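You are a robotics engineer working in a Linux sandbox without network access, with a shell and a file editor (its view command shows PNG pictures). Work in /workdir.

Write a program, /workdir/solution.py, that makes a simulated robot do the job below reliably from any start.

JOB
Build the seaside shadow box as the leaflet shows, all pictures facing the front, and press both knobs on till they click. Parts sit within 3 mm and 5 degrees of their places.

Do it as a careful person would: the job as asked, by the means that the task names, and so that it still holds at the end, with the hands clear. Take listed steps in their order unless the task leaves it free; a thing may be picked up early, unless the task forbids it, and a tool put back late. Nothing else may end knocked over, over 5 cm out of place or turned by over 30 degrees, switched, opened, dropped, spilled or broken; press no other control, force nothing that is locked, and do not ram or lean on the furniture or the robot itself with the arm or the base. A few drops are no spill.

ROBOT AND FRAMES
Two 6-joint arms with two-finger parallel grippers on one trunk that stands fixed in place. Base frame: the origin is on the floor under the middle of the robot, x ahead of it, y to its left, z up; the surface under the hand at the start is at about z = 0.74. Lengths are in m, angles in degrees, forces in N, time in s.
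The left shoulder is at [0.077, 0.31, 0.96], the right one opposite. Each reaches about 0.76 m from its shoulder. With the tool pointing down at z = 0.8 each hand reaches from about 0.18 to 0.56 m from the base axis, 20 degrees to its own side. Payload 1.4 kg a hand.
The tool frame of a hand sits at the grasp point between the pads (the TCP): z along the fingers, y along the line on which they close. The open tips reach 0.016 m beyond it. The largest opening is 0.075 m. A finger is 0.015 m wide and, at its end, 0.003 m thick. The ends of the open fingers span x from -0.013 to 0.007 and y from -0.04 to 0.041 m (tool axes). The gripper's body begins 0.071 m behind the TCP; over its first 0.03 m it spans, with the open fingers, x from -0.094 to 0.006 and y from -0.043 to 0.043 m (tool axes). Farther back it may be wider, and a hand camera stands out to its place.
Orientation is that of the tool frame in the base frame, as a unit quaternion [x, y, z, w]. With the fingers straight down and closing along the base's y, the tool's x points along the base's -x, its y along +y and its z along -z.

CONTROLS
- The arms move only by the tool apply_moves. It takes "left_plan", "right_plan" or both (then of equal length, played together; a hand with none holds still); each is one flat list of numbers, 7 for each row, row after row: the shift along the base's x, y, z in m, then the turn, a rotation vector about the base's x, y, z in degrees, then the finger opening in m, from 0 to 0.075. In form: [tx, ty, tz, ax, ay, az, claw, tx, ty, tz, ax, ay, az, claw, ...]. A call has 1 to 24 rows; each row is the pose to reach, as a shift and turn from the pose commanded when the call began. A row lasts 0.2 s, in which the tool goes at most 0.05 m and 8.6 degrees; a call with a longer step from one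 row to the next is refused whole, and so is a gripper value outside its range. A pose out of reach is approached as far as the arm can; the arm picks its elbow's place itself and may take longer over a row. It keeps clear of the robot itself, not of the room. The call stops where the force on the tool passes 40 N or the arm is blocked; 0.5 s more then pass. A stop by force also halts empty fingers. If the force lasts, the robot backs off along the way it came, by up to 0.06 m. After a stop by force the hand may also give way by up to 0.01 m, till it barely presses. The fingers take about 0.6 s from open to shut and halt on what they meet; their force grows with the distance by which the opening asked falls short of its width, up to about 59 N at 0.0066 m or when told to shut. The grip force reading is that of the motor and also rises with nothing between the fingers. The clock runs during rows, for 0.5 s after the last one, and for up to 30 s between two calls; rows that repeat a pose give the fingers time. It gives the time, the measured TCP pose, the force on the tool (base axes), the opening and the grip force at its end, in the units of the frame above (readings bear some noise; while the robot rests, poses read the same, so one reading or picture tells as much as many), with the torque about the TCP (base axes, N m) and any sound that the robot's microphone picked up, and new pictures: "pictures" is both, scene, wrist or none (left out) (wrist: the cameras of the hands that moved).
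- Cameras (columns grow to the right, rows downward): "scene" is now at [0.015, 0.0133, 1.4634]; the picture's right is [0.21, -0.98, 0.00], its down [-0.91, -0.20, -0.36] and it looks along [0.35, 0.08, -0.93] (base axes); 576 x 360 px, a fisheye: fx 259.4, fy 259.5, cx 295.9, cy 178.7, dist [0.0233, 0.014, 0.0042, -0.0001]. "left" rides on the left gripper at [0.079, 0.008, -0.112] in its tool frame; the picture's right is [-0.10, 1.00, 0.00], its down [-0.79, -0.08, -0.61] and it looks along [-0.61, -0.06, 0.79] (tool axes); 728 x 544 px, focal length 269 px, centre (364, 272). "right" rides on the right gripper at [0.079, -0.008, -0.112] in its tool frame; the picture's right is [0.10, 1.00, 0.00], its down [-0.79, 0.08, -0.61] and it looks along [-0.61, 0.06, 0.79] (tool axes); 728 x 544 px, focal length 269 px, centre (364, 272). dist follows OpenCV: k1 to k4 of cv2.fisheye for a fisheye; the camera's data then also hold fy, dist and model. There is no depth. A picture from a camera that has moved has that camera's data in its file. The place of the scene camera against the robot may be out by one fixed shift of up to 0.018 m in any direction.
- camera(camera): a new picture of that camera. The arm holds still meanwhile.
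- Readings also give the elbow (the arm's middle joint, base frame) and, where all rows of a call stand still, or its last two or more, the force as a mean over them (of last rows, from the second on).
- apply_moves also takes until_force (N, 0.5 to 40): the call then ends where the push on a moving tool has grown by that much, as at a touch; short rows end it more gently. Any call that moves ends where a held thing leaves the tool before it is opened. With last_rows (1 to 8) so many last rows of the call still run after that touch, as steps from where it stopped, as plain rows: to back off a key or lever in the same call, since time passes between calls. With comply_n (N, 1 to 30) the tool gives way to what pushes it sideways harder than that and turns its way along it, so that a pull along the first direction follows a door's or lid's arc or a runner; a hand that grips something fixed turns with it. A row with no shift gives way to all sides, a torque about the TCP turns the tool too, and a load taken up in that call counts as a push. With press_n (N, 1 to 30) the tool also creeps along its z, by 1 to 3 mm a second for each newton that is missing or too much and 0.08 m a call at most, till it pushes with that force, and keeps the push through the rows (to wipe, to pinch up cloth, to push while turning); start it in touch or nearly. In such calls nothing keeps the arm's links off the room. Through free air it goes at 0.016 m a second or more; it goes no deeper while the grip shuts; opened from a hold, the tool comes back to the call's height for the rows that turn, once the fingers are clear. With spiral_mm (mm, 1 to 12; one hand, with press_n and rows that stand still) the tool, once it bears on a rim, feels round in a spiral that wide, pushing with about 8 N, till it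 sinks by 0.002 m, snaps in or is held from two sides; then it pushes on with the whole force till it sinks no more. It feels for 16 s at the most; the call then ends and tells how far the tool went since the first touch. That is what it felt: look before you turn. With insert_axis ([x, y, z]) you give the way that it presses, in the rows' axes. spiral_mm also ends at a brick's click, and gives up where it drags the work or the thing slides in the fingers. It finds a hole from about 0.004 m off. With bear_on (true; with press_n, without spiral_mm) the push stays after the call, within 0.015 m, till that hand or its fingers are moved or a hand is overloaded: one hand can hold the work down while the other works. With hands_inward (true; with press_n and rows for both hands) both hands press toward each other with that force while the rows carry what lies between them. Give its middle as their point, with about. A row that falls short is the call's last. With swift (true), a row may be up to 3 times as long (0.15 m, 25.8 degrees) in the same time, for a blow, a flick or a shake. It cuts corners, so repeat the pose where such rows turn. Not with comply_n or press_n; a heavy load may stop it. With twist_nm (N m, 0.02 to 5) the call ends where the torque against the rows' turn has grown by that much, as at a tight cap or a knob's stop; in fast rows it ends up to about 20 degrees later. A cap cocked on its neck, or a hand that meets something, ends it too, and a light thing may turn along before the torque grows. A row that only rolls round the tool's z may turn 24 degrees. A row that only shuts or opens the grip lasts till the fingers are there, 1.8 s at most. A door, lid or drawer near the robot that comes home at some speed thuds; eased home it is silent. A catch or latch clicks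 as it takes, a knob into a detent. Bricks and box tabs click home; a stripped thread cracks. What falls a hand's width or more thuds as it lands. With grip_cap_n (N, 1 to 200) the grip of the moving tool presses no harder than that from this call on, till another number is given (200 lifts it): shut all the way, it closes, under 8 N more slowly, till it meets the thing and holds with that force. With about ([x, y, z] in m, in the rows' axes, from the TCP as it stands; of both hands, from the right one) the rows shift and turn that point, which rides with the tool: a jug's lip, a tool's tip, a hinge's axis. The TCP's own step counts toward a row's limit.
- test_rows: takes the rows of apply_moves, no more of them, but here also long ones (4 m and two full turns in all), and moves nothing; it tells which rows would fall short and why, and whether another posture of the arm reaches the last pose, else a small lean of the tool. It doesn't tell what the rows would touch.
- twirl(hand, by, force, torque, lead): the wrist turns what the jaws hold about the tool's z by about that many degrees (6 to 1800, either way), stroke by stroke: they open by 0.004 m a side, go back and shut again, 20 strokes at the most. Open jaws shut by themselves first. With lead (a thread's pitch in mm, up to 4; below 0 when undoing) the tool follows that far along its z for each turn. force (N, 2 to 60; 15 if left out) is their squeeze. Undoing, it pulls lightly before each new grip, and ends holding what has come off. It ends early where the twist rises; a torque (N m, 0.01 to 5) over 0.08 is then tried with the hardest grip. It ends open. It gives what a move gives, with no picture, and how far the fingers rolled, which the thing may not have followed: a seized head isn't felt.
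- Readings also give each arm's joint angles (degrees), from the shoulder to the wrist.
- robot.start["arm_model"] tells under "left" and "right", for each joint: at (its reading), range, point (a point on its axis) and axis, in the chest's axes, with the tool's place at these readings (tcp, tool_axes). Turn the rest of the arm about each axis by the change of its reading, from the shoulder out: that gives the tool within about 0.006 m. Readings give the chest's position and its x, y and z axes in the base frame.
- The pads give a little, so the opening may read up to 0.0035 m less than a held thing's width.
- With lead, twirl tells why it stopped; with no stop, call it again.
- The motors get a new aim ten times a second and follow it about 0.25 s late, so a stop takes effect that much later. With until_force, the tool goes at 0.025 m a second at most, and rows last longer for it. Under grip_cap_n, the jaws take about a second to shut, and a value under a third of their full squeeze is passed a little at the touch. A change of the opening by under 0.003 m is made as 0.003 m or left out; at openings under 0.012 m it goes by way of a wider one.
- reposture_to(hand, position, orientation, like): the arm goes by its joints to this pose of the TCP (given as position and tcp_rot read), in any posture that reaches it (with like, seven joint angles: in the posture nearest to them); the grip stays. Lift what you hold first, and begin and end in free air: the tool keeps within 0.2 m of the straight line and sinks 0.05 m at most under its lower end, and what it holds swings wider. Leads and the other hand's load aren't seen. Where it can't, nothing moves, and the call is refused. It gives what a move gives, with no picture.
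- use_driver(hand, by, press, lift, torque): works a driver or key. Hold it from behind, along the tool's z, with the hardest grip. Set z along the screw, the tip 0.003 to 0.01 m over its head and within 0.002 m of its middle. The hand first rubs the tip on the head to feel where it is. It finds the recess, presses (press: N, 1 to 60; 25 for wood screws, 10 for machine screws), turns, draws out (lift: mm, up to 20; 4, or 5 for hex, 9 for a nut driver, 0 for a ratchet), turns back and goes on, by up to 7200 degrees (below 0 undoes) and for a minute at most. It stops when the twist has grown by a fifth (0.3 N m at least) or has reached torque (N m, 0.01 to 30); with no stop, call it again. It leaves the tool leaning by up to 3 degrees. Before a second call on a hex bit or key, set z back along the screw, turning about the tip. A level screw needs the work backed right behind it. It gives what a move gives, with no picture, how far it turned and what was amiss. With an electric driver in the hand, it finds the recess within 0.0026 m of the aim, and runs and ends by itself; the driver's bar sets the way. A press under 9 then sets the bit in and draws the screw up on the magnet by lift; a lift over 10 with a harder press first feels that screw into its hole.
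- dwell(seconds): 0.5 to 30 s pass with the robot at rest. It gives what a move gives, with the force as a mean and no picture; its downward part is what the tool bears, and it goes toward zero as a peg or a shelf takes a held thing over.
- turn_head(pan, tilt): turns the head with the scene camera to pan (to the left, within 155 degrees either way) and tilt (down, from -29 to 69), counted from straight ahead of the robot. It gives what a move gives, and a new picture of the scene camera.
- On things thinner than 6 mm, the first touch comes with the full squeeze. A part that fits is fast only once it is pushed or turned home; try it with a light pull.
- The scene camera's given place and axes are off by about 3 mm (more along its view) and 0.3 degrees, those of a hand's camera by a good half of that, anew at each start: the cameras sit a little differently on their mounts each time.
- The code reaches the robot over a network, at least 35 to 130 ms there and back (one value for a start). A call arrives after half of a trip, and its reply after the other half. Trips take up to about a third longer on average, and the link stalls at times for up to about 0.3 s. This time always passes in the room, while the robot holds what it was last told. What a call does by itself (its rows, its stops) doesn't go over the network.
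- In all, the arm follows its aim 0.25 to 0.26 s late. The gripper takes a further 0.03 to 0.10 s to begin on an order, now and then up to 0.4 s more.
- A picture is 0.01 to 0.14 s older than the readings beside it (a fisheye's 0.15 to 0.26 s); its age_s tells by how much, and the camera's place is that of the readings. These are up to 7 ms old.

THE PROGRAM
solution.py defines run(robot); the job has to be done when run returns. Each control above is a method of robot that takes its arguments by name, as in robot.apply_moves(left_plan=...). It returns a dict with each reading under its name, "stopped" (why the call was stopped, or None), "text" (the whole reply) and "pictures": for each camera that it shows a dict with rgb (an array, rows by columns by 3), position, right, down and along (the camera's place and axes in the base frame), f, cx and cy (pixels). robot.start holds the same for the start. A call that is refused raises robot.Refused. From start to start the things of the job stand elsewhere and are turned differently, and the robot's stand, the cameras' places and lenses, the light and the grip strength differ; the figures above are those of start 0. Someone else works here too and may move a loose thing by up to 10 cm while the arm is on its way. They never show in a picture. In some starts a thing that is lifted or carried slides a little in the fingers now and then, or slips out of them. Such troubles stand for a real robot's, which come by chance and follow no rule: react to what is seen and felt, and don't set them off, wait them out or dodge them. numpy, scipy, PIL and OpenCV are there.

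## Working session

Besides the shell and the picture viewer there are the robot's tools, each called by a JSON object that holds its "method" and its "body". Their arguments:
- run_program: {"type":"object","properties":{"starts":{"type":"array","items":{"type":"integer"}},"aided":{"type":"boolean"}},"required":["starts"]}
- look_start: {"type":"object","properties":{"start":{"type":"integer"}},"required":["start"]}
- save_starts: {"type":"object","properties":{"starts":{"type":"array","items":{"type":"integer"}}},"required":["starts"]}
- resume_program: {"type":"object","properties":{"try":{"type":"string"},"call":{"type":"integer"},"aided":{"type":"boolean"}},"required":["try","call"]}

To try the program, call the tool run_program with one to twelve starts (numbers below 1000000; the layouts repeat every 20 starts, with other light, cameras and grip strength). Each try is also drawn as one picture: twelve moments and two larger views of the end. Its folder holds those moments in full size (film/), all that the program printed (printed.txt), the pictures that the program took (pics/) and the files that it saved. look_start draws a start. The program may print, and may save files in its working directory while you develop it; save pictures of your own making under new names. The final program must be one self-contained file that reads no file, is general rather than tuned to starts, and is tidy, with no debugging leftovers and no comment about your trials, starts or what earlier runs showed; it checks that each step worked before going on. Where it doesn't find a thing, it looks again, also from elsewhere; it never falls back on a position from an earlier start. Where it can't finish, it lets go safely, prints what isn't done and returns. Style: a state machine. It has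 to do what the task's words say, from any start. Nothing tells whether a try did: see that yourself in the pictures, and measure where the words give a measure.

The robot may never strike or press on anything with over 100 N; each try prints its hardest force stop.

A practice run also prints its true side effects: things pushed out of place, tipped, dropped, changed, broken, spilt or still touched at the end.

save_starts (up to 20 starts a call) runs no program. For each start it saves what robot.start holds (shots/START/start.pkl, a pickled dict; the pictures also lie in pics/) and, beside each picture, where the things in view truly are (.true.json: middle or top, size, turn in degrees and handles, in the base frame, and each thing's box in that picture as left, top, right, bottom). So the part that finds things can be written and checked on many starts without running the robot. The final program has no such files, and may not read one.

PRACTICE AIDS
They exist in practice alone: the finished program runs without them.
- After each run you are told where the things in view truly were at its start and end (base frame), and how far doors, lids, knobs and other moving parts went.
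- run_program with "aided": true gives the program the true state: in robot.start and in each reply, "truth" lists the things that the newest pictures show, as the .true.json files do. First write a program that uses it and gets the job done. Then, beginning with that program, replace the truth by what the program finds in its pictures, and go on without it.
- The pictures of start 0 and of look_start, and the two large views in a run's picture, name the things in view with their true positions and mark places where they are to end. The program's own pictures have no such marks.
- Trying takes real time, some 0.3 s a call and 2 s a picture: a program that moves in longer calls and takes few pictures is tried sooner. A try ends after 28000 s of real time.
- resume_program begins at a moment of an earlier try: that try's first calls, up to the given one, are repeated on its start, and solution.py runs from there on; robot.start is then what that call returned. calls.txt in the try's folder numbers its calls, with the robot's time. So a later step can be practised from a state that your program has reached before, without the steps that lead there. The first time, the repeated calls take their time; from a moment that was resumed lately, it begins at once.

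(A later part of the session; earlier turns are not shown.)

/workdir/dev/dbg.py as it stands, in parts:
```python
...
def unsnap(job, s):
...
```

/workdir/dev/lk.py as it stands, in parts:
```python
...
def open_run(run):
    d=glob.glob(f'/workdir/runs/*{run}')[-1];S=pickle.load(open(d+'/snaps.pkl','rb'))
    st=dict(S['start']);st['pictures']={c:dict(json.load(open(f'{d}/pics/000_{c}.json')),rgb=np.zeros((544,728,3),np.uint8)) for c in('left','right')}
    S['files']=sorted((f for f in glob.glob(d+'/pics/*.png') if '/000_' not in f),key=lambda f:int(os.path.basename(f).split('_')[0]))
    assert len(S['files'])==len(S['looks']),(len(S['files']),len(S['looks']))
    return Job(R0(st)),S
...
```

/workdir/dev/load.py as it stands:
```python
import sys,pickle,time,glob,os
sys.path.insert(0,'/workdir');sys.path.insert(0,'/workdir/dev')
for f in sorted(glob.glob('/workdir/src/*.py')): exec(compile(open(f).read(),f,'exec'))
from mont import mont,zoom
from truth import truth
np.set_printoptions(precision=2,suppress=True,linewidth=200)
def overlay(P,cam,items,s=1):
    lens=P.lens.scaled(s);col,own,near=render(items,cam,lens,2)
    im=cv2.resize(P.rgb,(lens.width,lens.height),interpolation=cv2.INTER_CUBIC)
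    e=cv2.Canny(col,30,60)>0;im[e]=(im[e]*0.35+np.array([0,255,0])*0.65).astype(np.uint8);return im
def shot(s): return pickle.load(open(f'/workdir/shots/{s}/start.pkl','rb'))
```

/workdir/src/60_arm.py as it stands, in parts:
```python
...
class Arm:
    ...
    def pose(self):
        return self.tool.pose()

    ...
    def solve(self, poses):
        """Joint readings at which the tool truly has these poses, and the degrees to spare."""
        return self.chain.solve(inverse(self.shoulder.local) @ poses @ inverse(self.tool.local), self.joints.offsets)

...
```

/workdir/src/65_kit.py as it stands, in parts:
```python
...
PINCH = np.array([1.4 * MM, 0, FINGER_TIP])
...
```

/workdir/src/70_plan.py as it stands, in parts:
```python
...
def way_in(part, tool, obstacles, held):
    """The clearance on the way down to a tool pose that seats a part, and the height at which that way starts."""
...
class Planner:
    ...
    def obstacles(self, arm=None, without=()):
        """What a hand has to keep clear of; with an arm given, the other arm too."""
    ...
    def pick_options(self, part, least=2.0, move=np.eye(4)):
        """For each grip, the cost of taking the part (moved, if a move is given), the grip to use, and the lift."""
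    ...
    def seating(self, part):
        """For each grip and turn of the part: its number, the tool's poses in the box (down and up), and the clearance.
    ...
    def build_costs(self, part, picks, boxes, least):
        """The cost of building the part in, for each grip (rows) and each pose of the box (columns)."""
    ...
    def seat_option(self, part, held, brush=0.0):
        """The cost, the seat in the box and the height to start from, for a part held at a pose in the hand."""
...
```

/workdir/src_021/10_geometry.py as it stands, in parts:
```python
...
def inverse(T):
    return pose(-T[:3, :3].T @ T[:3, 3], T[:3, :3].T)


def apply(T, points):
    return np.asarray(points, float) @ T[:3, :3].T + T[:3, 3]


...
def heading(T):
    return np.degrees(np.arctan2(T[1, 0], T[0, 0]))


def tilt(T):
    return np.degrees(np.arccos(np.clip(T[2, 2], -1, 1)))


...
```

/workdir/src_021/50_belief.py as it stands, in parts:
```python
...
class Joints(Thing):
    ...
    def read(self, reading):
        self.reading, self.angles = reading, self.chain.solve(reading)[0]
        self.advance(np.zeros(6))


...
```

```bash
cd /workdir && sed -n '/STATE carry pane/,/STATE survey pane/p' runs/024_start13/log.txt | cut -c1-200;  sed -n '/STATE insert front knob/,/STATE survey front/p' runs/024_start13/log.txt | cut -c1-200 | (head -42; echo ...; tail -42)
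```

```text
 529 1448 STATE carry pane 
 529 1448   reach right (0.249 0.054 0.966) NO WAY
 531 1456   reach left (0.186 0.480 0.990) (-1.4 0.9 2.7)(-0.5 -0.5 -0.0) q (-55 -3 105 77 90 -2) off (0.2 0.2 -0.1 0.5 0.2 2.9) w28.0
 533 1468   reach right (0.249 0.054 0.966) (1.2 -1.5 3.4)(-0.4 -0.3 -0.3) q (61 26 76 67 82 -30) off (0.0 -0.2 0.3 -1.6 0.2 2.0) w3.2
 534 1469   look#134R box  500:0.85:0.88 d2.8 (-0.9 -0.5 3.4)(-0.2 0.5 0.1) err(2 1 -0) y0.1 t0/0 BAD:lighthouse 423:0.35
 537 1488   reach left (0.015 0.120 0.996) (-0.2 -0.1 0.4)(-0.4 -0.3 -0.0) q (124 -42 133 62 126 68) off (0.2 0.2 -0.1 0.5 0.2 2.9) w28.0
 538 1491   seek box True (0.307 0.058 0.740) -90 err(4 2 -1) y0.3 t0/0
 538 1491   look#135L box  500:0.47:0.69/500:0.49:0.69/500:0.48:0.69 d3.0 (2.3 -1.5 -0.9)(-0.9 -0.7 0.4) err(2 1 -0) y0.1 t0/0 BAD:surf 282:0.06,lighthouse 116:0.38
 538 1491     spot pane 500:0.55 d5.0 (-0.7 -0.9 3.3)(-0.7 0.3 0.1) err(3 2 1) y0.5 t1/1 => (1.4 -2.7 126.0)(-0.9 -0.6 0.4)
 538 1491 STATE insert pane in hand (-1.4 -0.0 -3.9)(-0.7 -0.2 0.1) eyes 2
 539 1495   settle 1 (1.5 -2.8 0.0)(-0.9 -0.6 -0.4) -> (-0.1 -0.0 1.5)(-0.6 -0.3 0.0)
 540 1498   glide (0.2 -0.6 -1.2)(-0.2 -0.0 -0.0) w3.2 F(0.5 2.3 0.2) T(-0.03 0.04 0.01)
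 540 1498   settle 0 (0.2 -0.8 -2.2)(-0.2 -0.0 -0.0) -> (0.2 -0.8 -2.2)(-0.2 -0.0 -0.0)
 541 1500   seek box True (0.306 0.057 0.740) -90 err(3 1 -1) y0.1 t0/0
 541 1500   look#136L box  500:0.47:0.69/500:0.47:0.69/500:0.47:0.69 d0.2 (-0.0 -0.1 0.1)(-0.1 -0.0 0.0) err(2 1 -0) y0.1 t0/0 BAD:surf 287:0.03,lighthouse 95:0.36
 541 1500     spot pane 500:0.70 d0.8 (0.3 0.7 -0.6)(0.4 -0.1 -0.2) err(2 2 1) y-0.1 t0/1 => (0.6 -0.1 97.3)(0.3 -0.1 -0.2)
 542 1504   look#137R box  500:0.80:0.87 d1.0 (-0.3 -0.1 0.2)(-0.1 0.1 -0.1) err(2 1 -0) y0.1 t0/0 BAD:lighthouse 500:0.30
 542 1504     spot pane 0:0.00 d1.3 (0.0 0.0 0.0)(0.0 -0.0 -0.0) err(2 1 1) y0.0 t0/1 => (1.2 -0.2 97.1)(0.4 -0.1 -0.1)
 545 1509   settle 3 (1.3 -0.3 -2.1)(0.4 -0.1 0.1) -> (0.4 -0.3 0.3)(0.4 0.0 -0.0)
 546 1511    down (0.3 -0.5 90.1)(0.1 -0.5 0.0) F(-2.3 -2.4 0.0) T(-0.02 0.03 -0.01)
 547 1519    push (2, 0.6) (0.3 -0.5 83.4)(-0.1 -0.4 -0.0) F(1.2 1.9 0.3) T(-0.02 0.01 0.01)
 548 1521    down (-0.4 -0.3 69.6)(0.0 0.1 0.1) F(0.2 1.2 0.2) T(-0.04 0.02 -0.02)
 549 1522    down (-0.4 0.3 56.2)(0.3 0.6 -0.1) F(0.5 2.4 0.4) T(-0.04 0.06 0.05)
 550 1524    down (-0.9 -0.3 42.9)(-0.3 -0.3 -0.1) F(-0.6 -0.5 -0.2) T(0.00 0.01 0.02)
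 551 1526    down (-0.7 -0.0 28.8)(0.3 0.5 -0.1) F(1.1 1.3 -1.1) T(-0.06 0.07 0.00)
 552 1527    down (-0.9 -0.5 14.7)(-0.2 -0.3 -0.1) F(0.0 -0.2 -0.8) T(-0.01 0.03 0.01)
 553 1529    down (-0.8 -0.7 13.7)(-0.2 -0.5 -0.1) F(-0.7 -0.7 2.3) T(0.04 0.06 0.00)
 554 1532    push (3, 0.0) (-0.1 -1.3 8.6)(-0.2 -0.2 -0.1) F(-0.1 0.7 0.3) T(0.05 -0.02 -0.01)
 555 1534    down (-1.2 -0.8 4.0)(-0.1 -0.2 -0.0) F(-1.3 -0.4 -0.4) T(0.11 0.00 0.00)
 556 1535    down (-1.1 -0.5 3.6)(-0.1 -0.2 -0.1) F(-0.6 -1.6 2.7) T(0.16 -0.02 0.01)
 557 1539    push (3, 0.0) (-0.8 -1.0 3.0)(-0.3 -0.1 -0.1) F(-0.1 0.3 3.5) T(0.21 -0.03 -0.03)
 558 1547    push (5, 1.0) (-1.3 -1.7 2.5)(-0.4 0.1 0.1) F(-0.4 -1.3 5.3) T(0.23 0.01 0.00)
 559 1555    push (8, 1.5) (-0.9 -1.4 2.2)(-0.3 0.1 0.1) F(-0.3 0.0 8.3) T(0.03 0.02 0.04)
 560 1564    push (11, 1.5) (-0.2 -1.0 1.8)(-0.3 0.1 -0.1) F(0.6 1.7 11.8) T(0.04 0.03 -0.04)
 561 1567    relax (-1.4 -0.9 3.3)(-0.3 0.4 -0.1) F(0.1 0.1 -1.2) T(0.03 0.04 -0.01)
 561 1567   lowered (0, 0) h3.3
 562 1570   seek box True (0.306 0.057 0.740) -90 err(3 1 -1) y0.1 t0/0
 562 1570   look#138L box  500:0.43:0.57/500:0.42:0.56/500:0.43:0.56 d1.1 (-0.0 0.0 -0.0)(-0.1 -0.0 -0.0) err(2 1 -0) y0.1 t0/0 BAD:surf 276:0.01,wave 113:0.16,pier 102:0.33
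 562 1570     spot pane 500:0.32 d1.7 (0.0 0.0 0.0)(-0.0 0.0 -0.0) err(1 3 2) y0.0 t0/0 => (-1.2 -0.9 3.2)(-0.3 0.4 -0.1)
 563 1574   look#139R box  500:0.62:0.80 d2.6 (-1.0 -1.0 0.8)(-0.3 0.2 -0.1) err(2 1 -0) y0.1 t0/0 BAD:lighthouse 500:0.08
 563 1575     spot pane 0:0.00 d3.8 (0.0 0.0 0.0)(-0.0 -0.0 0.0) err(2 2 0) y0.1 t0/0 => (0.3 0.1 1.8)(0.1 0.2 0.0)
 563 1575 STATE release pane 
 564 1577   jaws 28.4 (-0.5 -0.1 -0.2)(-0.0 -0.0 0.0) F(-0.7 -0.6 -0.4) T(0.01 -0.02 -0.03)
 565 1579   glide (0.5 0.3 -0.5)(0.0 0.1 0.1) w28.4 F(0.5 0.4 -0.8) T(0.05 0.02 0.05)
 565 1579 STATE inspect pane 
 566 1581   seek box True (0.306 0.057 0.740) -90 err(2 1 -1) y0.0 t0/0
 566 1581   look#140L box  500:0.40:0.61/500:0.41:0.61/500:0.42:0.61 d1.1 (0.2 0.3 -0.3)(-0.1 0.0 -0.0) err(2 1 -0) y0.0 t0/0 BAD:surf 267:0.00,wave 123:0.19,lighthouse 27:0.16
 567 1584   wait
 568 1586   seek box True (0.305 0.057 0.740) -90 err(2 1 -1) y0.0 t0/0
 568 1586   look#141L box  500:0.41:0.61/500:0.40:0.61/500:0.41:0.61 d1.1 (0.2 0.1 -0.1)(-0.0 -0.0 -0.0) err(2 1 -0) y0.0 t0/0 BAD:surf 267:0.00,wave 126:0.18,lighthouse 27:0.13
 568 1587     spot pane 500:0.35 d2.1 (0.0 0.0 0.0)(0.0 0.0 -0.0) err(2 2 0) y0.0 t0/0 => (0.0 0.0 0.9)(0.0 0.0 0.0)
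 569 1589   look#142R box  500:0.69:0.80 d2.0 (-0.1 -0.1 0.4)(-0.0 0.1 0.1) err(2 1 -0) y0.1 t0/0 BAD:lighthouse 500:0.16
 569 1589     spot pane 0:0.00 d3.7 (0.0 0.0 0.0)(0.0 -0.0 0.0) err(2 2 0) y0.1 t0/0 => (0.0 0.0 0.9)(0.0 0.0 0.0)
 570 1591   seek box True (0.306 0.057 0.740) -90 err(3 1 -1) y0.0 t0/0
 570 1592   look#143L box  500:0.39:0.61/500:0.40:0.61/500:0.42:0.61 d0.2 (0.0 0.3 -0.3)(-0.1 0.0 -0.1) err(3 1 -1) y0.0 t0/0 BAD:surf 265:0.00,wave 126:0.17,lighthouse 27:0.17
 571 1594   wait
 572 1597   seek box False (0.305 0.057 0.740) -90 err(2 1 -0) y0.1 t0/0
 572 1597   look#144L box LOST 500:0.39:0.61/500:0.38:0.60 d0.3 (0.0 0.0 0.0)(-0.0 -0.0 -0.0) err(2 1 -0) y0.1 t0/0 BAD:box 500:0.38,surf 271:0.00,wave 130:0.19,lighthouse 26:0.15
 573 1599   look#145R box  500:0.73:0.81 d0.3 (0.0 -0.0 0.0)(0.0 -0.0 0.0) err(2 1 -0) y0.1 t0/0 BAD:lighthouse 500:0.14
 573 1599     spot pane 0:0.00 d12.7 (0.0 0.0 0.0)(0.0 0.0 0.0) err(2 2 0) y0.1 t0/0 => (0.0 0.0 0.9)(0.0 0.0 0.0)
 573 1599 TROUBLE the pane is not seen in its place
 573 1599 STATE recover pane 
 574 1600   jaws 28.0 (0.4 0.1 -0.5)(-0.1 -0.0 -0.0) F(0.0 0.2 0.1) T(0.02 -0.01 0.00)
 575 1600   jaws 28.4 (-0.7 -0.3 -0.2)(-0.0 -0.1 -0.0) F(0.1 0.2 -1.1) T(0.04 0.00 -0.04)
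 576 1602   glide (0.1 0.3 0.2)(0.1 0.1 0.0) w28.4 F(0.3 0.8 -0.8) T(0.01 -0.02 -0.01)
 576 1602 STATE survey pane 
 661 1860 STATE insert front knob in hand (-0.3 0.0 -1.9)(-0.7 1.5 0.0) eyes 1
 661 1860   settle 0 (-1.1 0.1 -3.9)(-0.6 -1.3 0.0) -> (-1.1 0.1 -3.9)(-0.6 -1.3 0.0)
 662 1862   glide (0.2 -1.6 -4.2)(-0.8 -0.5 0.1) w16.8 F(-0.7 -1.4 0.0) T(-0.01 0.04 0.02)
 663 1864   settle 1 (0.4 -1.9 -5.2)(-0.8 -0.5 0.1) -> (-1.1 1.6 1.9)(0.6 -0.2 0.1)
 664 1865   look#168R box  500:0.96:0.95 d0.8 (-0.1 -0.5 -0.0)(-0.1 -0.0 0.1) err(2 1 -0) y-0.0 t0/0 
 664 1865     spot front knob 91:0.98 d0.6 (-0.1 -0.1 0.4)(0.2 0.2 -0.1) err(1 3 1) y77.8 t0/1 => (1.3 1.3 13.0)(0.1 -0.2 -0.1)
 667 1870   settle 3 (-1.6 0.9 0.7)(0.2 0.1 0.1) -> (0.1 -0.4 -1.1)(-0.5 -0.4 -1.5)
 668 1873    down (0.4 0.1 11.3)(-0.4 -0.1 0.1) F(-1.0 -1.4 2.8) T(-0.01 -0.07 0.01)
 669 1884    push (2, 0.6) (0.5 -1.1 3.7)(-0.3 -0.6 0.0) F(-0.2 -0.1 1.6) T(0.04 0.00 0.00)
 670 1887    down (-0.5 -1.9 3.4)(-0.3 -0.3 0.5) F(-2.2 -3.8 1.9) T(0.00 -0.02 -0.03)
 671 1890    push (3, 0.0) (-0.2 -1.1 3.1)(-0.2 0.0 0.5) F(1.8 3.3 6.2) T(-0.02 -0.01 0.02)
 672 1899    push (5, 1.0) (0.2 -1.3 2.7)(-0.2 0.0 0.3) F(-0.1 -0.9 6.3) T(0.04 -0.03 -0.03)
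 673 1911    push (8, 1.5) (0.0 -1.1 2.4)(-0.1 -0.1 0.2) F(1.4 2.1 10.3) T(-0.03 -0.07 -0.01)
 674 1923    push (11, 1.5) (0.5 -0.4 1.8)(-0.2 -0.3 0.2) F(-1.6 -2.9 11.2) T(0.09 -0.04 -0.05)
 675 1927    relax (-0.5 -1.0 3.9)(-0.5 0.2 0.2) F(-0.3 -1.2 1.4) T(0.03 -0.07 -0.03)
 675 1927   lowered (0, 0) h3.9
 676 1929   look#169R box  500:0.95:0.95 d1.8 (0.3 0.3 0.5)(0.0 -0.0 -0.1) err(2 1 -0) y-0.0 t0/0 
 676 1929     spot front knob 90:0.90 d1.1 (0.0 0.1 0.0)(0.4 -0.1 0.1) err(2 3 1) y77.5 t0/1 => (-0.8 -1.3 3.6)(-0.1 0.1 0.5)
 677 1932    down (-0.6 -1.1 3.2)(-0.2 0.2 0.2) F(-1.9 -3.5 0.7) T(0.02 0.01 0.00)
 678 1936    push (3, 0.0) (-0.2 -1.1 2.7)(-0.2 0.0 0.2) F(-0.3 -0.7 4.2) T(0.02 -0.07 -0.01)
 679 1945    push (5, 1.0) (-0.1 -1.0 2.3)(-0.0 -0.2 0.2) F(0.2 0.6 7.5) T(-0.01 -0.02 -0.03)
 680 1956    push (8, 1.5) (0.0 -1.2 2.1)(-0.1 -0.1 0.2) F(0.1 -0.3 9.2) T(0.01 -0.05 0.00)
 681 1968    push (11, 1.5) (0.3 -0.8 1.5)(0.0 -0.3 0.2) F(0.2 -0.0 11.9) T(0.04 -0.03 0.03)
 682 1973    relax (-0.6 -2.1 3.6)(-0.5 0.1 0.3) F(-0.4 -0.8 0.2) T(0.05 0.04 0.01)
 682 1973   lowered (0, 0) h3.6
 683 1974   look#170R box  500:0.97:0.96 d1.5 (-0.3 -0.2 0.0)(-0.0 0.0 0.0) err(2 2 -0) y-0.0 t0/0 
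 683 1974     spot front knob 89:0.91 d1.2 (0.0 0.0 -0.0)(0.1 -0.1 -0.0) err(2 3 1) y77.3 t0/1 => (-0.7 -1.4 3.6)(-0.2 -0.0 0.3)
 684 1977    down (-0.7 -2.0 3.0)(-0.3 0.0 0.1) F(-1.9 -3.2 1.8) T(0.03 -0.02 0.03)
 685 1981    push (3, 0.0) (-0.2 -1.2 2.9)(-0.1 -0.1 0.2) F(-0.1 0.2 4.7) T(0.07 -0.03 -0.06)
 686 1989    push (5, 1.0) (-0.3 -0.9 2.6)(-0.1 0.0 0.2) F(1.0 2.2 7.2) T(0.01 -0.02 0.01)
 687 1999    push (8, 1.5) (-0.1 -1.1 1.8)(-0.1 -0.1 0.3) F(1.6 2.9 10.6) T(-0.02 -0.03 0.00)
 688 2010    push (11, 1.5) (0.7 -0.8 1.3)(-0.2 -0.3 0.3) F(-0.2 -0.2 11.8) T(-0.01 -0.06 -0.01)
 689 2015    relax (-0.4 -2.2 3.7)(-0.5 0.1 0.3) F(-0.7 -2.0 -0.3) T(0.03 -0.01 -0.04)
 689 2015   lowered (0, 1.2) h3.7
 690 2016   look#171R box  500:0.96:0.96 d1.5 (-0.2 -0.2 0.2)(-0.0 -0.0 0.0) err(2 2 -0) y-0.0 t0/0 
 690 2016     spot front knob 90:0.96 d1.2 (-0.0 0.0 -0.0)(-0.0 0.1 -0.1) err(2 4 1) y77.2 t0/1 => (-0.8 -1.5 3.5)(-0.4 0.2 0.3)
 691 2019    down (-0.6 -1.8 3.1)(-0.5 0.1 0.0) F(-0.7 -1.5 1.9) T(-0.01 -0.02 0.04)
 692 2023    push (3, 0.0) (-0.1 -1.8 2.6)(-0.3 0.0 0.0) F(-0.5 -1.1 4.6) T(0.02 -0.05 0.00)
 693 2033    push (5, 1.0) (-0.2 -1.2 2.3)(-0.3 0.0 0.0) F(0.8 1.5 6.6) T(0.01 -0.05 -0.02)
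 694 2044    push (8, 1.5) (0.4 -0.6 1.7)(-0.2 -0.4 0.1) F(0.2 0.0 8.6) T(0.05 -0.02 0.00)
 695 2055    push (11, 1.5) (1.0 -1.5 1.2)(-0.2 -0.4 0.1) F(-1.4 -2.3 11.1) T(0.06 0.00 0.02)
 696 2059    relax (-0.5 -2.1 3.4)(-0.5 0.0 0.1) F(0.3 1.6 1.8) T(0.00 0.01 0.00)
...
 755 2255   glide (3.4 -0.2 2.5)(-0.0 -0.7 -0.1) w41.8 F(-2.8 0.5 0.8) T(0.07 -0.02 0.01)
 756 2256   look#185R panel board  500:0.84:0.84 d1.4 (-0.9 -1.2 -1.0)(-0.2 -0.1 0.2) err(1 1 -1) y0.4 t0/0 
 756 2256     spot back knob 157:1.00 d0.9 (-0.2 0.4 0.0)(-0.0 -0.0 -0.0) err(0 1 -1) y-89.0 t0/0 => 
 757 2257   settle 1 (2.4 0.7 -0.1)(-0.1 -0.4 -0.0) -> (-0.2 0.6 0.5)(-0.3 0.1 0.1)
 758 2259   jaws 16.6 (-0.2 0.2 0.0)(-0.0 0.0 -0.0) F(0.4 -0.1 0.0) T(0.01 0.04 0.02)
 759 2262   glide (-1.7 0.7 -1.2)(0.2 0.3 0.1) w16.6 F(-0.5 0.3 -1.2) T(0.02 0.01 -0.01)
 759 2262 STATE carry back knob 
 761 2273   reach right (0.360 -0.025 0.901) (2.2 0.0 0.8)(0.4 -0.8 -0.3) q (36 31 82 68 89 94) off (0.1 0.3 0.5 -2.1 0.2 2.3) w16.6
 762 2274   look#186R box  500:0.76:0.74 d3.3 (-2.0 -0.0 -1.0)(-0.1 0.2 0.1) err(2 2 0) y-0.2 t0/0 BAD:cutout board 303:0.14,big wheel 500:0.40
 763 2276   look#187R box  500:0.76:0.79 d0.3 (-0.0 0.0 -0.0)(-0.0 -0.0 0.0) err(2 2 0) y-0.2 t0/0 BAD:big wheel 500:0.37
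 763 2276     spot back knob 93:1.00 d4.9 (0.7 0.0 -0.9)(-0.0 0.4 -0.1) err(2 2 -1) y-89.0 t1/1 => (-0.5 -0.6 27.4)(-0.5 0.9 0.2)
 763 2276 STATE insert back knob in hand (-0.4 0.0 0.4)(0.1 0.5 0.0) eyes 1
 763 2276   settle 0 (0.5 0.4 -3.7)(0.5 -0.9 -0.2) -> (0.5 0.4 -3.7)(0.5 -0.9 -0.2)
 764 2277   glide (1.1 -0.7 -1.1)(-0.3 -0.0 0.2) w16.6 F(-2.3 -1.3 1.2) T(0.02 0.03 0.02)
 764 2277   settle 0 (1.1 -0.8 -2.1)(-0.3 -0.0 0.2) -> (1.1 -0.8 -2.1)(-0.3 -0.0 0.2)
 765 2278   look#188R box  500:0.81:0.81 d0.9 (-0.0 -0.2 -0.1)(-0.0 0.0 0.0) err(2 2 0) y-0.2 t0/0 BAD:big wheel 500:0.40
 765 2278     spot back knob 93:1.00 d0.6 (-0.0 -0.0 0.0)(-0.1 0.1 0.1) err(2 1 -2) y-89.2 t0/0 => (-0.5 1.6 17.0)(0.1 0.1 -0.0)
 767 2282   settle 2 (0.5 -1.7 -3.3)(-0.1 -0.1 0.0) -> (0.3 -0.5 -0.1)(0.3 -0.2 0.0)
 768 2283    down (0.0 1.3 10.1)(-0.6 0.1 -1.2) F(-0.2 0.2 0.8) T(-0.03 0.02 0.02)
 769 2294    push (2, 0.6) (1.4 -1.2 1.9)(-0.6 -0.4 -0.0) F(-0.5 -0.0 -0.2) T(0.04 0.02 0.02)
 770 2297    down (0.1 -0.2 -0.2)(-0.5 -0.1 0.7) F(-3.0 -1.4 2.5) T(0.02 -0.06 -0.01)
 771 2299    relax (1.0 -0.3 0.4)(-0.4 -0.2 0.7) F(-1.1 -0.6 -0.9) T(-0.03 -0.03 0.00)
 771 2299   lowered (0, 0) h0.4
 772 2300   look#189R box  500:0.76:0.78 d2.7 (0.8 1.0 -0.0)(0.0 -0.0 -0.2) err(2 1 0) y-0.2 t0/0 BAD:big wheel 500:0.36
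 772 2300     spot back knob 90:1.00 d1.1 (0.2 0.0 -0.1)(-0.0 -0.5 -0.1) err(2 1 -1) y-89.4 t1/1 => (0.2 0.4 0.5)(-0.6 -0.7 0.9)
 772 2300 STATE press back knob 
 773 2306    push (3,) (0.4 -0.5 -0.4)(-0.6 -0.9 0.9) F(-1.1 -0.8 3.7) T(0.03 0.03 0.00)
 774 2311    push (8,) (1.4 -0.6 -0.9)(-0.7 -1.0 0.8) F(-2.2 -1.3 7.9) T(0.02 -0.01 0.01)
 775 2314    push (13,) (1.2 -0.8 -1.7)(-0.8 -1.0 1.0) F(-1.4 -0.6 13.3) T(0.02 -0.06 -0.01)
 776 2318    TEXT ['heard: snap']
 776 2318    push (18,) (1.7 -1.3 -3.2)(-1.0 -1.1 1.0) F(-0.5 0.3 18.4) T(0.03 -0.09 -0.06)
 777 2325    push (1,) (0.5 -0.5 -1.0)(-0.7 -0.5 1.0) F(-0.5 -0.0 0.6) T(0.05 -0.02 0.00)
 778 2327    relax (0.1 -0.3 -0.8)(-0.6 -0.5 1.0) F(0.4 1.0 1.4) T(0.04 -0.07 0.00)
 778 2327 STATE release back knob 
 779 2329   jaws 41.6 (0.3 -0.2 0.1)(0.0 -0.2 -0.1) F(0.9 0.7 0.2) T(0.01 0.03 0.02)
 780 2332   glide (0.1 -0.3 0.3)(0.1 -0.1 0.0) w41.6 F(0.1 0.3 -0.8) T(0.00 -0.01 -0.02)
 780 2332 STATE inspect back knob 
 781 2333   look#190R box  500:0.76:0.78 d2.4 (-0.3 -0.4 0.2)(-0.0 0.0 0.1) err(2 1 0) y-0.2 t0/0 BAD:big wheel 500:0.38
 781 2333     spot back knob 139:1.00 d1.5 (-0.1 0.0 0.3)(-0.1 -0.5 0.0) err(2 2 -1) y89.9 t1/0 => (-0.1 0.0 0.2)(-0.1 -0.5 0.0)
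 781 2333 STATE tidy  
 783 2340   reach right (0.186 -0.480 0.990) (-1.8 -0.2 -1.9)(0.4 0.9 0.1) q (-54 -2 104 79 90 -1) off (0.1 0.3 0.5 -2.0 0.3 2.4) w41.6
 783 2340 END todo []
```

```bash
cd /workdir && cat > /tmp/mw.py <<'EOF'
import sys
__name__='x'
exec(open('/workdir/dev/lk.py').read())
job,S=open_run('024_start13')
s=[s for s in S['states'] if s['call']==390 and s['state']=='prepare'][-1]
unsnap(job,s);plan=job.plan;part=job.todo[0]
options=plan.pick_options(part)
costs=plan.build_costs(part,[c for c,_,_ in options],job.kit.box.pose()[None],3)[:,0]
print([ (c.name,round(tilt(c.local),1)) for c in job.kit.cutouts])
for n in np.argsort(costs)[:12]:
    _,grip,lift=options[n]
    tool=job.kit.box.pose()@part.seat@grip
    print(n,costs[n],"x%.0f lean%.0f yaw%.0f" % (apply(grip, PINCH)[0] * 1000, np.degrees(np.arcsin(grip[2, 0])), heading(grip)),plan.seat_option(part,inverse(grip))[0],way_in(part,tool,plan.obstacles(without=[part]),inverse(grip)),[o[2] for o in plan.seating(part) if o[0]==n],job.arms['right'].solve(tool)[1])
EOF
python3 /tmp/mw.py
```

```text
[('surf', np.float64(1.1)), ('beach huts', np.float64(0.1)), ('boat', np.float64(0.1)), ('wave', np.float64(1.0)), ('pier', np.float64(0.2)), ('lighthouse', np.float64(0.2)), ('big wheel', np.float64(2.5))]
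9 7.144606555124042 x0 lean-30 yaw-0 inf (np.float64(0.0010712315856235017), 0.126) [np.float64(0.004749999999999999)] 56.45799303163588
5 8.227053503866674 x0 lean-15 yaw-0 inf (np.float64(0.0011826617632829041), 0.126) [np.float64(0.00478458239799408)] 35.91293575511651
34 8.637043904837775 x-15 lean-30 yaw-0 inf (np.float64(0.0010931613792867795), 0.126) [np.float64(0.004749999999999999)] 55.519004553579805
21 8.665502696274508 x15 lean-30 yaw-0 inf (np.float64(0.0010493017919602794), 0.126) [np.float64(0.004749999999999999)] 57.226855805721755
17 8.824895786381887 x15 lean-15 yaw-0 inf (np.float64(0.0011678802823967408), 0.126) [np.float64(0.00478458239799408)] 37.733638641031604
11 9.268450896840585 x0 lean-45 yaw-0 inf (np.float64(3.4925309397880466e-05), 0.126) [np.float64(0.0033500184621622917)] 55.027617621906955
43 9.693191789420807 x35 lean-15 yaw-0 5.601591088350402 (np.float64(0.002971078744612334), 0.126) [np.float64(0.006533481034327541)] 39.81264530594285
24 9.763238114774985 x15 lean-45 yaw-0 inf (np.float64(0.0014176034442100684), 0.126) [np.float64(0.004807039707349383)] 54.13684432692327
46 9.967957967032923 x35 lean-30 yaw-0 4.516701550386637 (np.float64(0.003087386123670552), 0.126) [np.float64(0.006740830860675842)] 57.999292380620176
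58 10.650521772820944 x-35 lean-30 yaw-0 inf (np.float64(0.001122401104171224), 0.126) [np.float64(0.004749999999999999)] 53.98362429758075
37 10.705175670906819 x-15 lean-45 yaw-0 inf (np.float64(2.8790111362052284e-05), 0.126) [np.float64(0.0033500184621622917)] 55.89628856001221
49 11.513573640534743 x35 lean-45 yaw-0 3.3832343762459005 (np.float64(0.00402014111316854), 0.126) [np.float64(0.007744108430569465)] 52.919675530159026
```

```bash
cd /workdir && python3 dev/lk.py 024_start13 136,141 200,60,520,330; sed -n 117,147p src/40_parts.py; sed -n 163,208p src/40_parts.py
```

```text
136 [np.float64(1.1537765750452584), {'count': 500, 'share': 0.7016534209251404, 'seen': True, 'clear': True, 'missing': False}]
141 [np.float64(1.0191981040341709), {'count': 500, 'share': 0.34950506687164307, 'seen': False, 'clear': False, 'missing': True}]

def add_socket(mesh, x, y, z, length, height, colour, floor, slot=4.7, wall=3.0, lead=1.0):
    def ring(grow, level):
        a, b = (length + slot - 4) / 2 + grow, slot / 2 + grow
        return np.array([(u, v, level) for u, v in rectangle(x - a, x + a, y - b, y + b)])

    rings = [ring(wall, z), ring(wall, z + height), ring(lead, z + height), ring(0, z + height - 1.5 * lead),
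             ring(0, z + 0.05)]
    up = np.array([0, 0, 1])
    for k, outward in enumerate(np.array([(-1, 0, 0), (0, -1, 0), (1, 0, 0), (0, 1, 0)])):
        for a, b, facing, shade in zip(rings, rings[1:], (outward, up, up, -outward), (0.6, 1, 0.92, 0.42)):
            mesh.face([a[k - 1], a[k], b[k], b[k - 1]], colour, facing, shade)
    mesh.face(rings[-1], floor, up, 0.7).fill(np.vstack(rings))


def post_mesh():
    """A corner post with its two grooves; its outer corner is at the origin."""
    mesh, neck = Mesh(), POST_TOP - 1.5
    pillars = ((-11.6, 0, -11.6, 0, (1, 0, 1, 0)), (-16, -7.9, -16, -7.9, (0, 1, 0, 1)),
               (-16, -11.6, -3.3, 0, (0, 0, 1, 0)), (-3.3, 0, -16, -11.6, (1, 0, 0, 0)))
    for x0, x1, y0, y1, grooved in pillars:
        low = rectangle(x0, x1, y0, y1)
        high = rectangle(*(np.array([x0, x1, y0, y1]) + 1.2 * np.array(grooved) * (1, -1, 1, -1)))
        for k, (outward, side) in enumerate((((-1, 0, 0), 0), ((0, -1, 0), 2), ((1, 0, 0), 1), ((0, 1, 0), 3))):
            a, b = low[k - 1], low[k]
            mesh.face([(*a, FLOOR_TOP), (*b, FLOOR_TOP), (*b, neck), (*a, neck)], WALNUT, outward,
                      0.25 if grooved[side] else None)
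            mesh.face([(*a, neck), (*b, neck), (*high[k], POST_TOP), (*high[k - 1], POST_TOP)], WALNUT, outward)
        mesh.face([(*corner, POST_TOP) for corner in high], WALNUT_TOP, (0, 0, 1))
    return mesh.fill([(-16, -16, FLOOR_TOP), (0, 0, POST_TOP)])


def box_mesh():
    mesh, post = Mesh().block((-88, 88), (-62, 62), (0, FLOOR_TOP), WALNUT, SAND), post_mesh()
    mesh.face([(x, -62.1, z) for x, z in rectangle(-28, 28, 1, 11)], (190, 145, 50), (0, -1, 0))
    for x, y in rectangle(-1, 1, -1, 1):
        mesh.add(post, pose((88 * x * MM, 62 * y * MM, 0), np.diag([x, y, 1.0])))
    for x, y in PINS:
        mesh.drum(x, y, (POST_TOP, PIN_TOP - 2), (3, 3), BEECH, False).drum(x, y, (PIN_TOP - 2, PIN_TOP), (3, 1.8), BEECH)
    for name, (_, length, _, (x, y), _, _) in CUTOUTS.items():
        add_socket(mesh, x, y, FLOOR_TOP, length, SOCKET_DEPTH,
                   (205, 185, 130) if name in ("surf", "beach huts") else SEA, (120, 105, 80))
    return mesh


def board_mesh(holders, rails=()):
    mesh = Mesh().block((-140, 140), (-140, 140), (0, BOARD_TOP), CHARCOAL, SLATE)
    for (x, y), length, depth in holders:
        add_socket(mesh, x, y, BOARD_TOP, length, depth, BEECH, CHARCOAL)
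    for x in rails:
        mesh.block((x - 4, x + 4), (-100, -20), (BOARD_TOP, 15.5), BEECH)
    return mesh


def lid_mesh():
    mesh, top = Mesh(), LID_THICKNESS
    for s in (-1, 1):
        mesh.block((-88, 88), (44 * s, 62 * s), (0, top), WALNUT, WALNUT_TOP)
        mesh.block((68 * s, 88 * s), (-44, 44), (0, top), WALNUT, WALNUT_TOP)
        mesh.block((70 * s, 83.3 * s), (-7, 7), (top, 17), WALNUT)
    for x, y in PINS:
        mesh.face([(*corner, top + 0.05) for corner in disc(x, y, 3.5)], (50, 34, 24), (0, 0, 1))
    return mesh.block((-83, 83), (-7, 7), (17, 27.3), WALNUT, WALNUT_TOP)


def knob_mesh():
    return Mesh().drum(0, 0, (0, 14.3), (9, 9), RED, False).drum(0, 0, (14.3, 17), (9, 6.6), (195, 52, 54))


def leaflet_mesh():
    """The leaflet on its easel, with its title and pictures as plain patches."""
    patches = [(rectangle(-182, -20, 272, 284), (130, 128, 126)), (rectangle(-143, -58, 18, 80), (140, 112, 95)),
               (rectangle(52, 148, 14, 80), (155, 118, 70))]
    patches += [(rectangle(x - 29, x + 29, z, z + 46), (178, 170, 160)) for x in (-150, -50, 50, 150) for z in (102, 186)]
    sheet = plate([(rectangle(-210, 210, 0, 297), WHITE)], patches, WHITE, WHITE)
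    return Mesh().add(sheet, turn("x", -30) @ shift(y=2 * MM)).block((-210, 210), (6, 185), (0, 4), WHITE)
```

View /workdir/v/a.png

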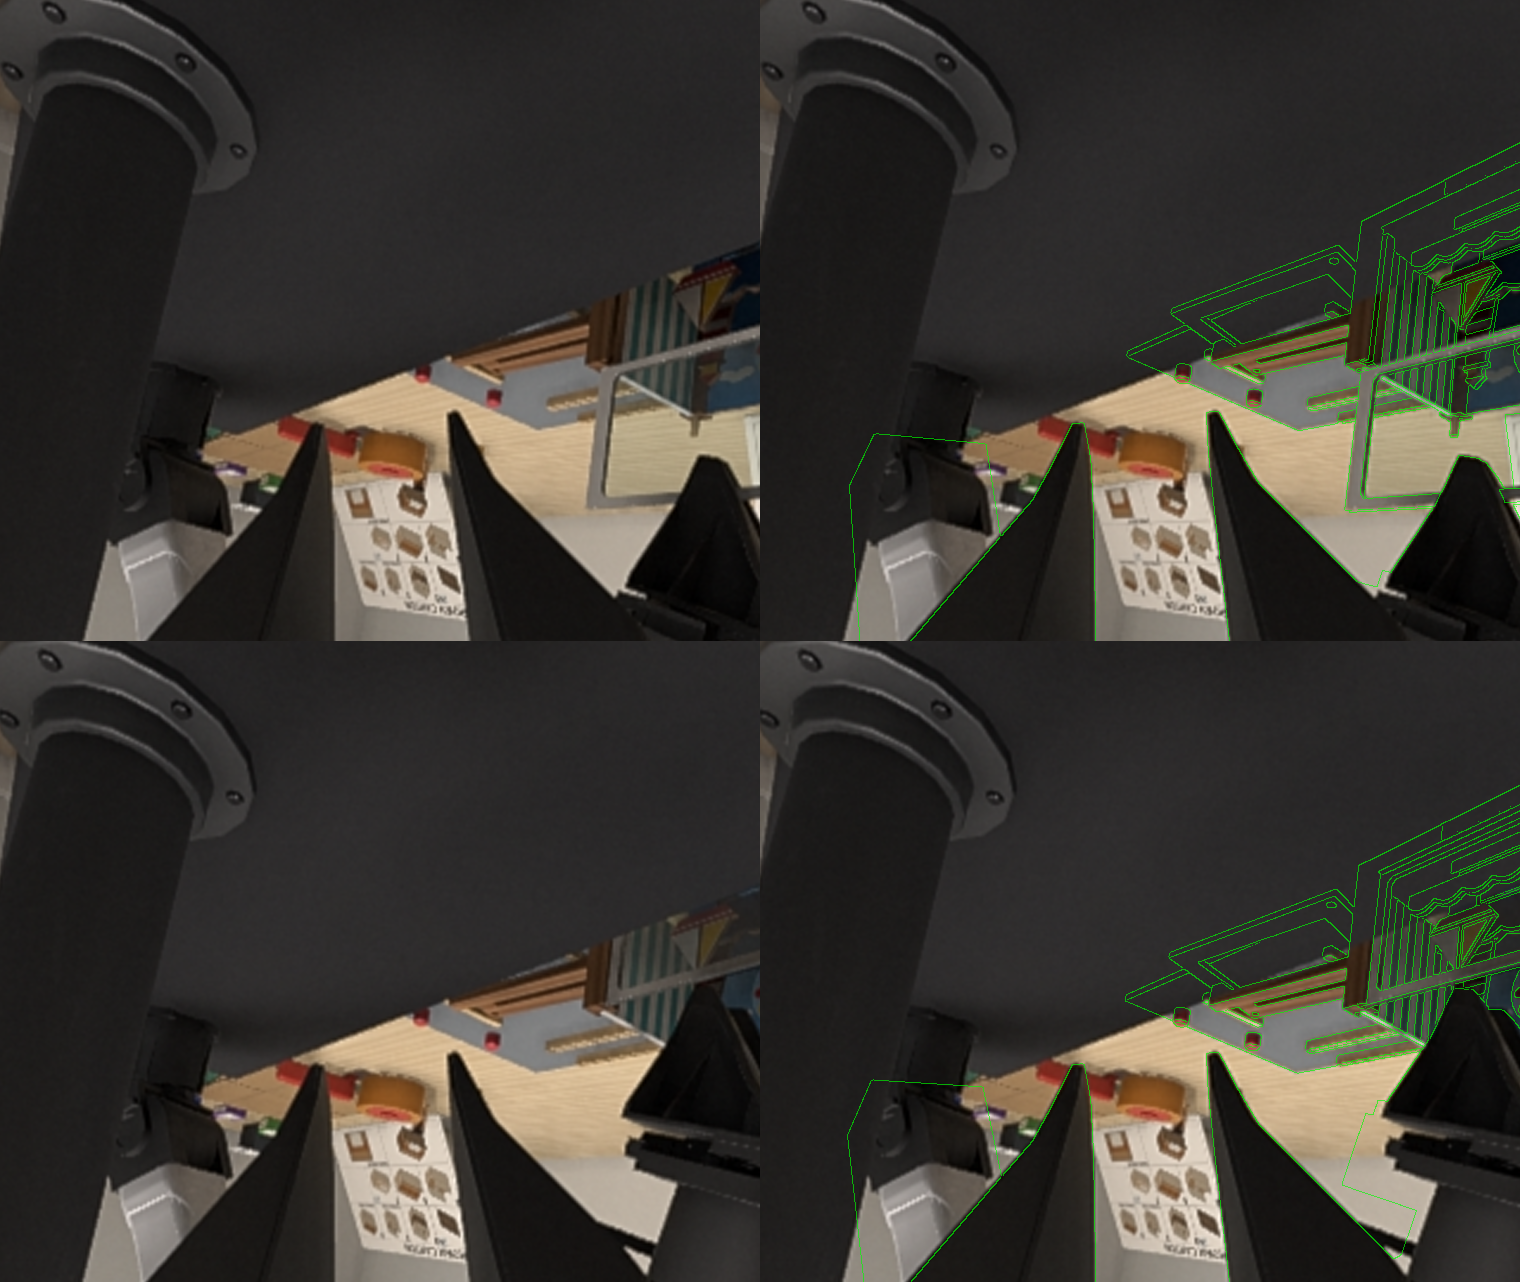

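```bash
cd /workdir && cat src/20_render.py; cat dev/mock.py | head -150
```

```text
# ---------------------------------------------------------------------------
# Meshes and a small renderer
# ---------------------------------------------------------------------------
class Mesh:
    """Convex, flat-coloured faces, and the boxes that bound them. Sizes are given in mm and kept in m."""

    def __init__(self):
        self.faces, self.colours, self.normals, self.shades, self.solids = [], [], [], [], []

    def fill(self, corners):
        low, high = np.min(corners, 0) * MM, np.max(corners, 0) * MM
        self.solids.append((shift(*(low + high) / 2), (high - low) / 2))
        return self

    def face(self, corners, colour, outward, shade=None):
        corners = np.array(corners, float) * MM
        normal = np.cross(corners - corners.mean(0), np.roll(corners, -1, 0) - corners.mean(0)).sum(0)
        size = np.linalg.norm(normal)
        if size > 1e-12:
            self.faces.append(corners)
            self.normals.append(normal / size * (1 if normal @ outward >= 0 else -1))
            self.colours.append(colour)
            self.shades.append(np.nan if shade is None else shade)
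        return self

    def loft(self, first, second, colour, ends=(True, True)):
        """The convex solid between two rings of corners. An end may have a colour of its own."""
        first, second = np.array(first, float), np.array(second, float)
        middle = (first.mean(0) + second.mean(0)) / 2
        for k in range(len(first)):
            quad = np.array([first[k - 1], first[k], second[k], second[k - 1]])
            self.face(quad, colour, quad.mean(0) - middle)
        for ring, end in zip((first, second), ends):
            if end:
                self.face(ring, colour if end is True else end, ring.mean(0) - middle)
        return self.fill(np.vstack([first, second]))

    def block(self, xs, ys, zs, colour, top=True):
        ring = [(xs[0], ys[0]), (xs[1], ys[0]), (xs[1], ys[1]), (xs[0], ys[1])]
        return self.loft([(x, y, zs[0]) for x, y in ring], [(x, y, zs[1]) for x, y in ring], colour, (True, top))

    def drum(self, x, y, zs, radii, colour, top=True):
        rings = [[(x + u, y + v, z) for u, v in disc(0, 0, r)] for z, r in zip(zs, radii)]
        return self.loft(*rings, colour, (False, top))

    def add(self, other, T=np.eye(4)):
        self.faces += [apply(T, face) for face in other.faces]
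        self.normals += [T[:3, :3] @ normal for normal in other.normals]
        self.colours += other.colours
        self.shades += other.shades
        self.solids += [(T @ middle, half) for middle, half in other.solids]
        return self

    def skin(self, spacing=0.016):
        """Points on the outsides of the bounding boxes."""
        points = []
        for middle, half in self.solids:
            grid = np.stack(np.meshgrid(*(np.linspace(-h, h, 2 + int(2 * h / spacing)) for h in half)), -1)
            points.append(apply(middle, grid[(np.abs(grid) > half - 1e-9).sum(-1) >= 2]))
        return np.vstack(points)

    def footprint(self):
        """The corners of the rectangle on which the mesh stands."""
        low, high = self.packed().corners.min(0), self.corners.max(0)
        return np.array([(low[0], low[1], 0), (high[0], low[1], 0), (high[0], high[1], 0), (low[0], high[1], 0)])

    def packed(self):
        if getattr(self, "count", None) != len(self.faces):
            self.count = len(self.faces)
            self.corners = np.vstack(self.faces)
            self.starts = np.cumsum([0] + [len(face) for face in self.faces])
            self.table = np.array(self.normals), np.array(self.colours, float), np.array(self.shades)
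        return self


def disc(x, y, radius, count=16):
    angles = np.arange(count) * 2 * np.pi / count
    return np.c_[x + radius * np.cos(angles), y + radius * np.sin(angles)]


class Lens:
    """A pinhole camera's focal length, centre and picture size, in pixels."""

    def __init__(self, f, cx, cy, width, height):
        self.f, self.cx, self.cy, self.width, self.height = f, cx, cy, width, height

    def project(self, points):
        points = np.atleast_2d(points)
        return points[:, :2] / np.maximum(points[:, 2:], 1e-3) * self.f + (self.cx, self.cy)

    def rays(self, pixels):
        pixels = np.atleast_2d(pixels)
        return np.c_[(pixels - (self.cx, self.cy)) / self.f, np.ones(len(pixels))]

    def scaled(self, factor):
        return Lens(self.f * factor, (self.cx + 0.5) * factor - 0.5, (self.cy + 0.5) * factor - 0.5,
                    int(self.width * factor), int(self.height * factor))

    def cropped(self, x0, y0, x1, y1):
        return Lens(self.f, self.cx - x0, self.cy - y0, x1 - x0, y1 - y0)


def clip_near(corners, near=0.012):
    kept = []
    for a, b in zip(corners, np.roll(corners, -1, 0)):
        if a[2] >= near:
            kept.append(a)
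        if (a[2] >= near) != (b[2] >= near):
            kept.append(a + (b - a) * (near - a[2]) / (b[2] - a[2]))
    return np.array(kept)


def render(items, camera, lens, fine=2):
    """Draws (mesh, pose) items from a camera pose, fine times oversampled.

    Gives the colour picture, and for each of its pixels the nearest item within it
    (-1 for the table) and that item's inverse depth.
    """
    big = lens.scaled(fine)
    nearness = np.zeros((big.height, big.width), np.float32)
    index = np.zeros(nearness.shape, np.int32)
    xs = ((np.arange(big.width) - big.cx) / big.f).astype(np.float32)
    ys = ((np.arange(big.height) - big.cy) / big.f).astype(np.float32)
    palette, owners = [np.array([TABLE_COLOUR], float)], [-1]
    to_camera = inverse(camera)
    for number, (mesh, T) in enumerate(items):
        normals, colours, shades = mesh.packed().table
        upward = np.clip(normals @ T[2, :3], 0, 1)
        palette.append(colours * np.where(np.isnan(shades), 0.66 + 0.34 * upward, shades)[:, None])
        local = to_camera @ T
        points = apply(local, mesh.corners)
        normals = normals @ local[:3, :3].T
        firsts = mesh.starts[:-1]
        offsets = (normals * points[firsts]).sum(1)
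        pixels = big.project(points)
        low, high = np.minimum.reduceat(pixels, firsts), np.maximum.reduceat(pixels, firsts)
        closest = np.minimum.reduceat(points[:, 2], firsts)
        inside = (high >= 0).all(1) & (low < (big.width, big.height)).all(1)
        ahead = np.maximum.reduceat(points[:, 2], firsts) > 0.012
        for k in np.flatnonzero((offsets < -1e-6) & ahead & (inside | (closest < 0.012))):
            span = slice(mesh.starts[k], mesh.starts[k + 1])
            outline = pixels[span] if closest[k] >= 0.012 else big.project(clip_near(points[span]))
            x0, y0 = np.maximum(np.ceil(outline.min(0)), 0).astype(int)
            x1, y1 = np.minimum(np.floor(outline.max(0)) + 1, (big.width, big.height)).astype(int)
            if x1 <= x0 or y1 <= y0:
                continue
            following = np.concatenate([outline[1:], outline[:1]])
            rise = following[:, 1] - outline[:, 1]
            along = (np.arange(y0, y1)[:, None] - outline[:, 1]) / np.where(rise == 0, 1e-12, rise)
            crossing = outline[:, 0] + along * (following[:, 0] - outline[:, 0])
            met = (along >= 0) & (along <= 1)
            left = np.where(met, crossing, 1e9).min(1).astype(np.float32)[:, None]
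            right = np.where(met, crossing, -1e9).max(1).astype(np.float32)[:, None]
            columns = np.arange(x0, x1, dtype=np.float32)
            a, b, c = (normals[k] / offsets[k]).astype(np.float32)
            here = (a * xs[x0:x1] + c) + (b * ys[y0:y1])[:, None]
            window = nearness[y0:y1, x0:x1]
            wins = (columns >= left) & (columns <= right) & (here > window)
            np.copyto(window, here, where=wins)
            np.copyto(index[y0:y1, x0:x1], len(owners) + k, where=wins)
        owners += [number] * len(offsets)
    size = (lens.width, lens.height)
    colour = cv2.resize(np.take(np.vstack(palette).astype(np.uint8), index, 0), size, interpolation=cv2.INTER_AREA)
    middle = slice(fine // 2, None, fine)
    return colour, np.take(np.array(owners, np.int16), index[middle, middle]), nearness[middle, middle]


"""Kinematic stand-in robot for catching plain errors: usage mock.py START"""
import sys,os;os.makedirs('/tmp/mock'+sys.argv[1],exist_ok=True);os.chdir('/tmp/mock'+sys.argv[1])
exec(open('/workdir/dev/pl.py').read().split("if __name__")[0])
exec(compile(open('/workdir/dev/dbg.py').read(),'dbg.py','exec'))
class Mock:
    Refused=RuntimeError
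    def __init__(s,n):
        s.start=shot(n);s.kit,s.arms,_=setup(n);rng=np.random.default_rng(n);s.held={};s.rep=dict(s.start)
        for k,a in s.arms.items():
            a.joints.offsets=rng.normal(0,1,6)*[.3,.4,.4,2,2,3];g=shift(.38,.31*a.outward,.8)@DOWN;a.joints.read(g);a.shoulder.local=shift(*g[:3,3]-a.joints.local[:3,3]);a.note(s.start);a.cmd=a.joints.reading
    def reply(s):
        r=dict(s.rep);r.update(stopped=None,text='snap' if STATES[-1]['state']==('press' if len(JOB[0].todo)>1 else 'poke') else '',pictures={})
        for k,a in s.arms.items():
            q=a.joints.angles;r[k+'_position']=a.cmd[:3,3];r[k+'_tcp_rot']=Rotation.from_matrix(a.cmd[:3,:3]).as_quat();r[k+'_joint angles']=np.insert(q,2,0);r[k+'_width']=a.width
        return r
    def apply_moves(s,**k):
        for side,a in s.arms.items():
            if side+'_plan' not in k:continue
            P=np.reshape(k[side+'_plan'],(-1,7));assert len(P)<=24;d=np.diff(P,axis=0,prepend=P[:1]*0)
            assert np.linalg.norm(d[:,:3],axis=1).max()<0.05 and np.linalg.norm(d[:,3:6],axis=1).max()<8.6
            a.cmd=pose(a.cmd[:3,3]+P[-1,:3],rotation(np.radians(P[-1,3:6]))@a.cmd[:3,:3]);q,sp=a.chain.solve(a.cmd);a.joints.read(a.cmd)
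            if sp<0:log('MOCK unreachable',sp)
            j=JOB[0];h=s.held.get(side)
            if P[-1,6]==0 and STATES[-1]['state']=='poke':a.width=0
            elif P[-1,6]==0 and h is None:
                mover=STATES[-1]['state']=='drag';name=(j.mover if mover else j.part).name;t=[t for t in s.kit.things() if t.name==name][0]
                if 'knob' in name:t=min(s.kit.knobs,key=lambda t:gap(t.pose(),a.pose())[0])
                s.held[side]=(t,inverse(a.pose())@t.pose(),mover);a.width=a.opening_before-PICK_GAP if mover else t.thickness-0.0006
            elif P[-1,6]>0:
                a.width=a.opening_before=P[-1,6]
                if h and not h[2]:
                    h[0].parent=s.kit.box;h[0].local=j.fitting.seat
                    if h[0].name=='big wheel' and not j.pinched:
                        for t,ang in ((s.kit.parts[1],-4.6),(s.kit.parts[4],4.6),(h[0],-4.6)):t.local=t.seat@turn('x',ang)
                s.held[side]=None
            elif h[2]:h[0].local=levelled(a.pose()@h[1])
            else:h[0].parent=a.tool;h[0].local=h[1]
        return s.reply()
    def dwell(s,seconds):return s.reply()
    def draw(s,cam,lens,hands):
        im=render([t.item() for t in s.kit.things()]+hands,cam,lens)[0];return cv2.GaussianBlur(im,(0,0),0.5)
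    def camera(s,camera):
        a=s.arms[camera];c=dict(s.start['pictures'][camera]);C=a.cmd@a.mount
        c.update(position=C[:3,3],right=C[:3,0],down=C[:3,1],along=C[:3,2]);c['rgb']=s.draw(a.camera.pose(),hand_picture(c).lens,[i for b in s.arms.values() for i in b.items()+b.links()])
        return {'pictures':{camera:c},'text':''}
    def turn_head(s,pan,tilt):
        r=s.reply();c=dict(s.start['pictures']['scene']);P,C=overhead_picture(c);P.rgb=s.draw(shift(.005,-.008,.004)@C,P.lens,[]);globals()['overhead_picture']=lambda c:(Picture(P.rgb,P.lens),C)
        r['pictures']={'scene':c};return r
run(Mock(int(sys.argv[1])))
```

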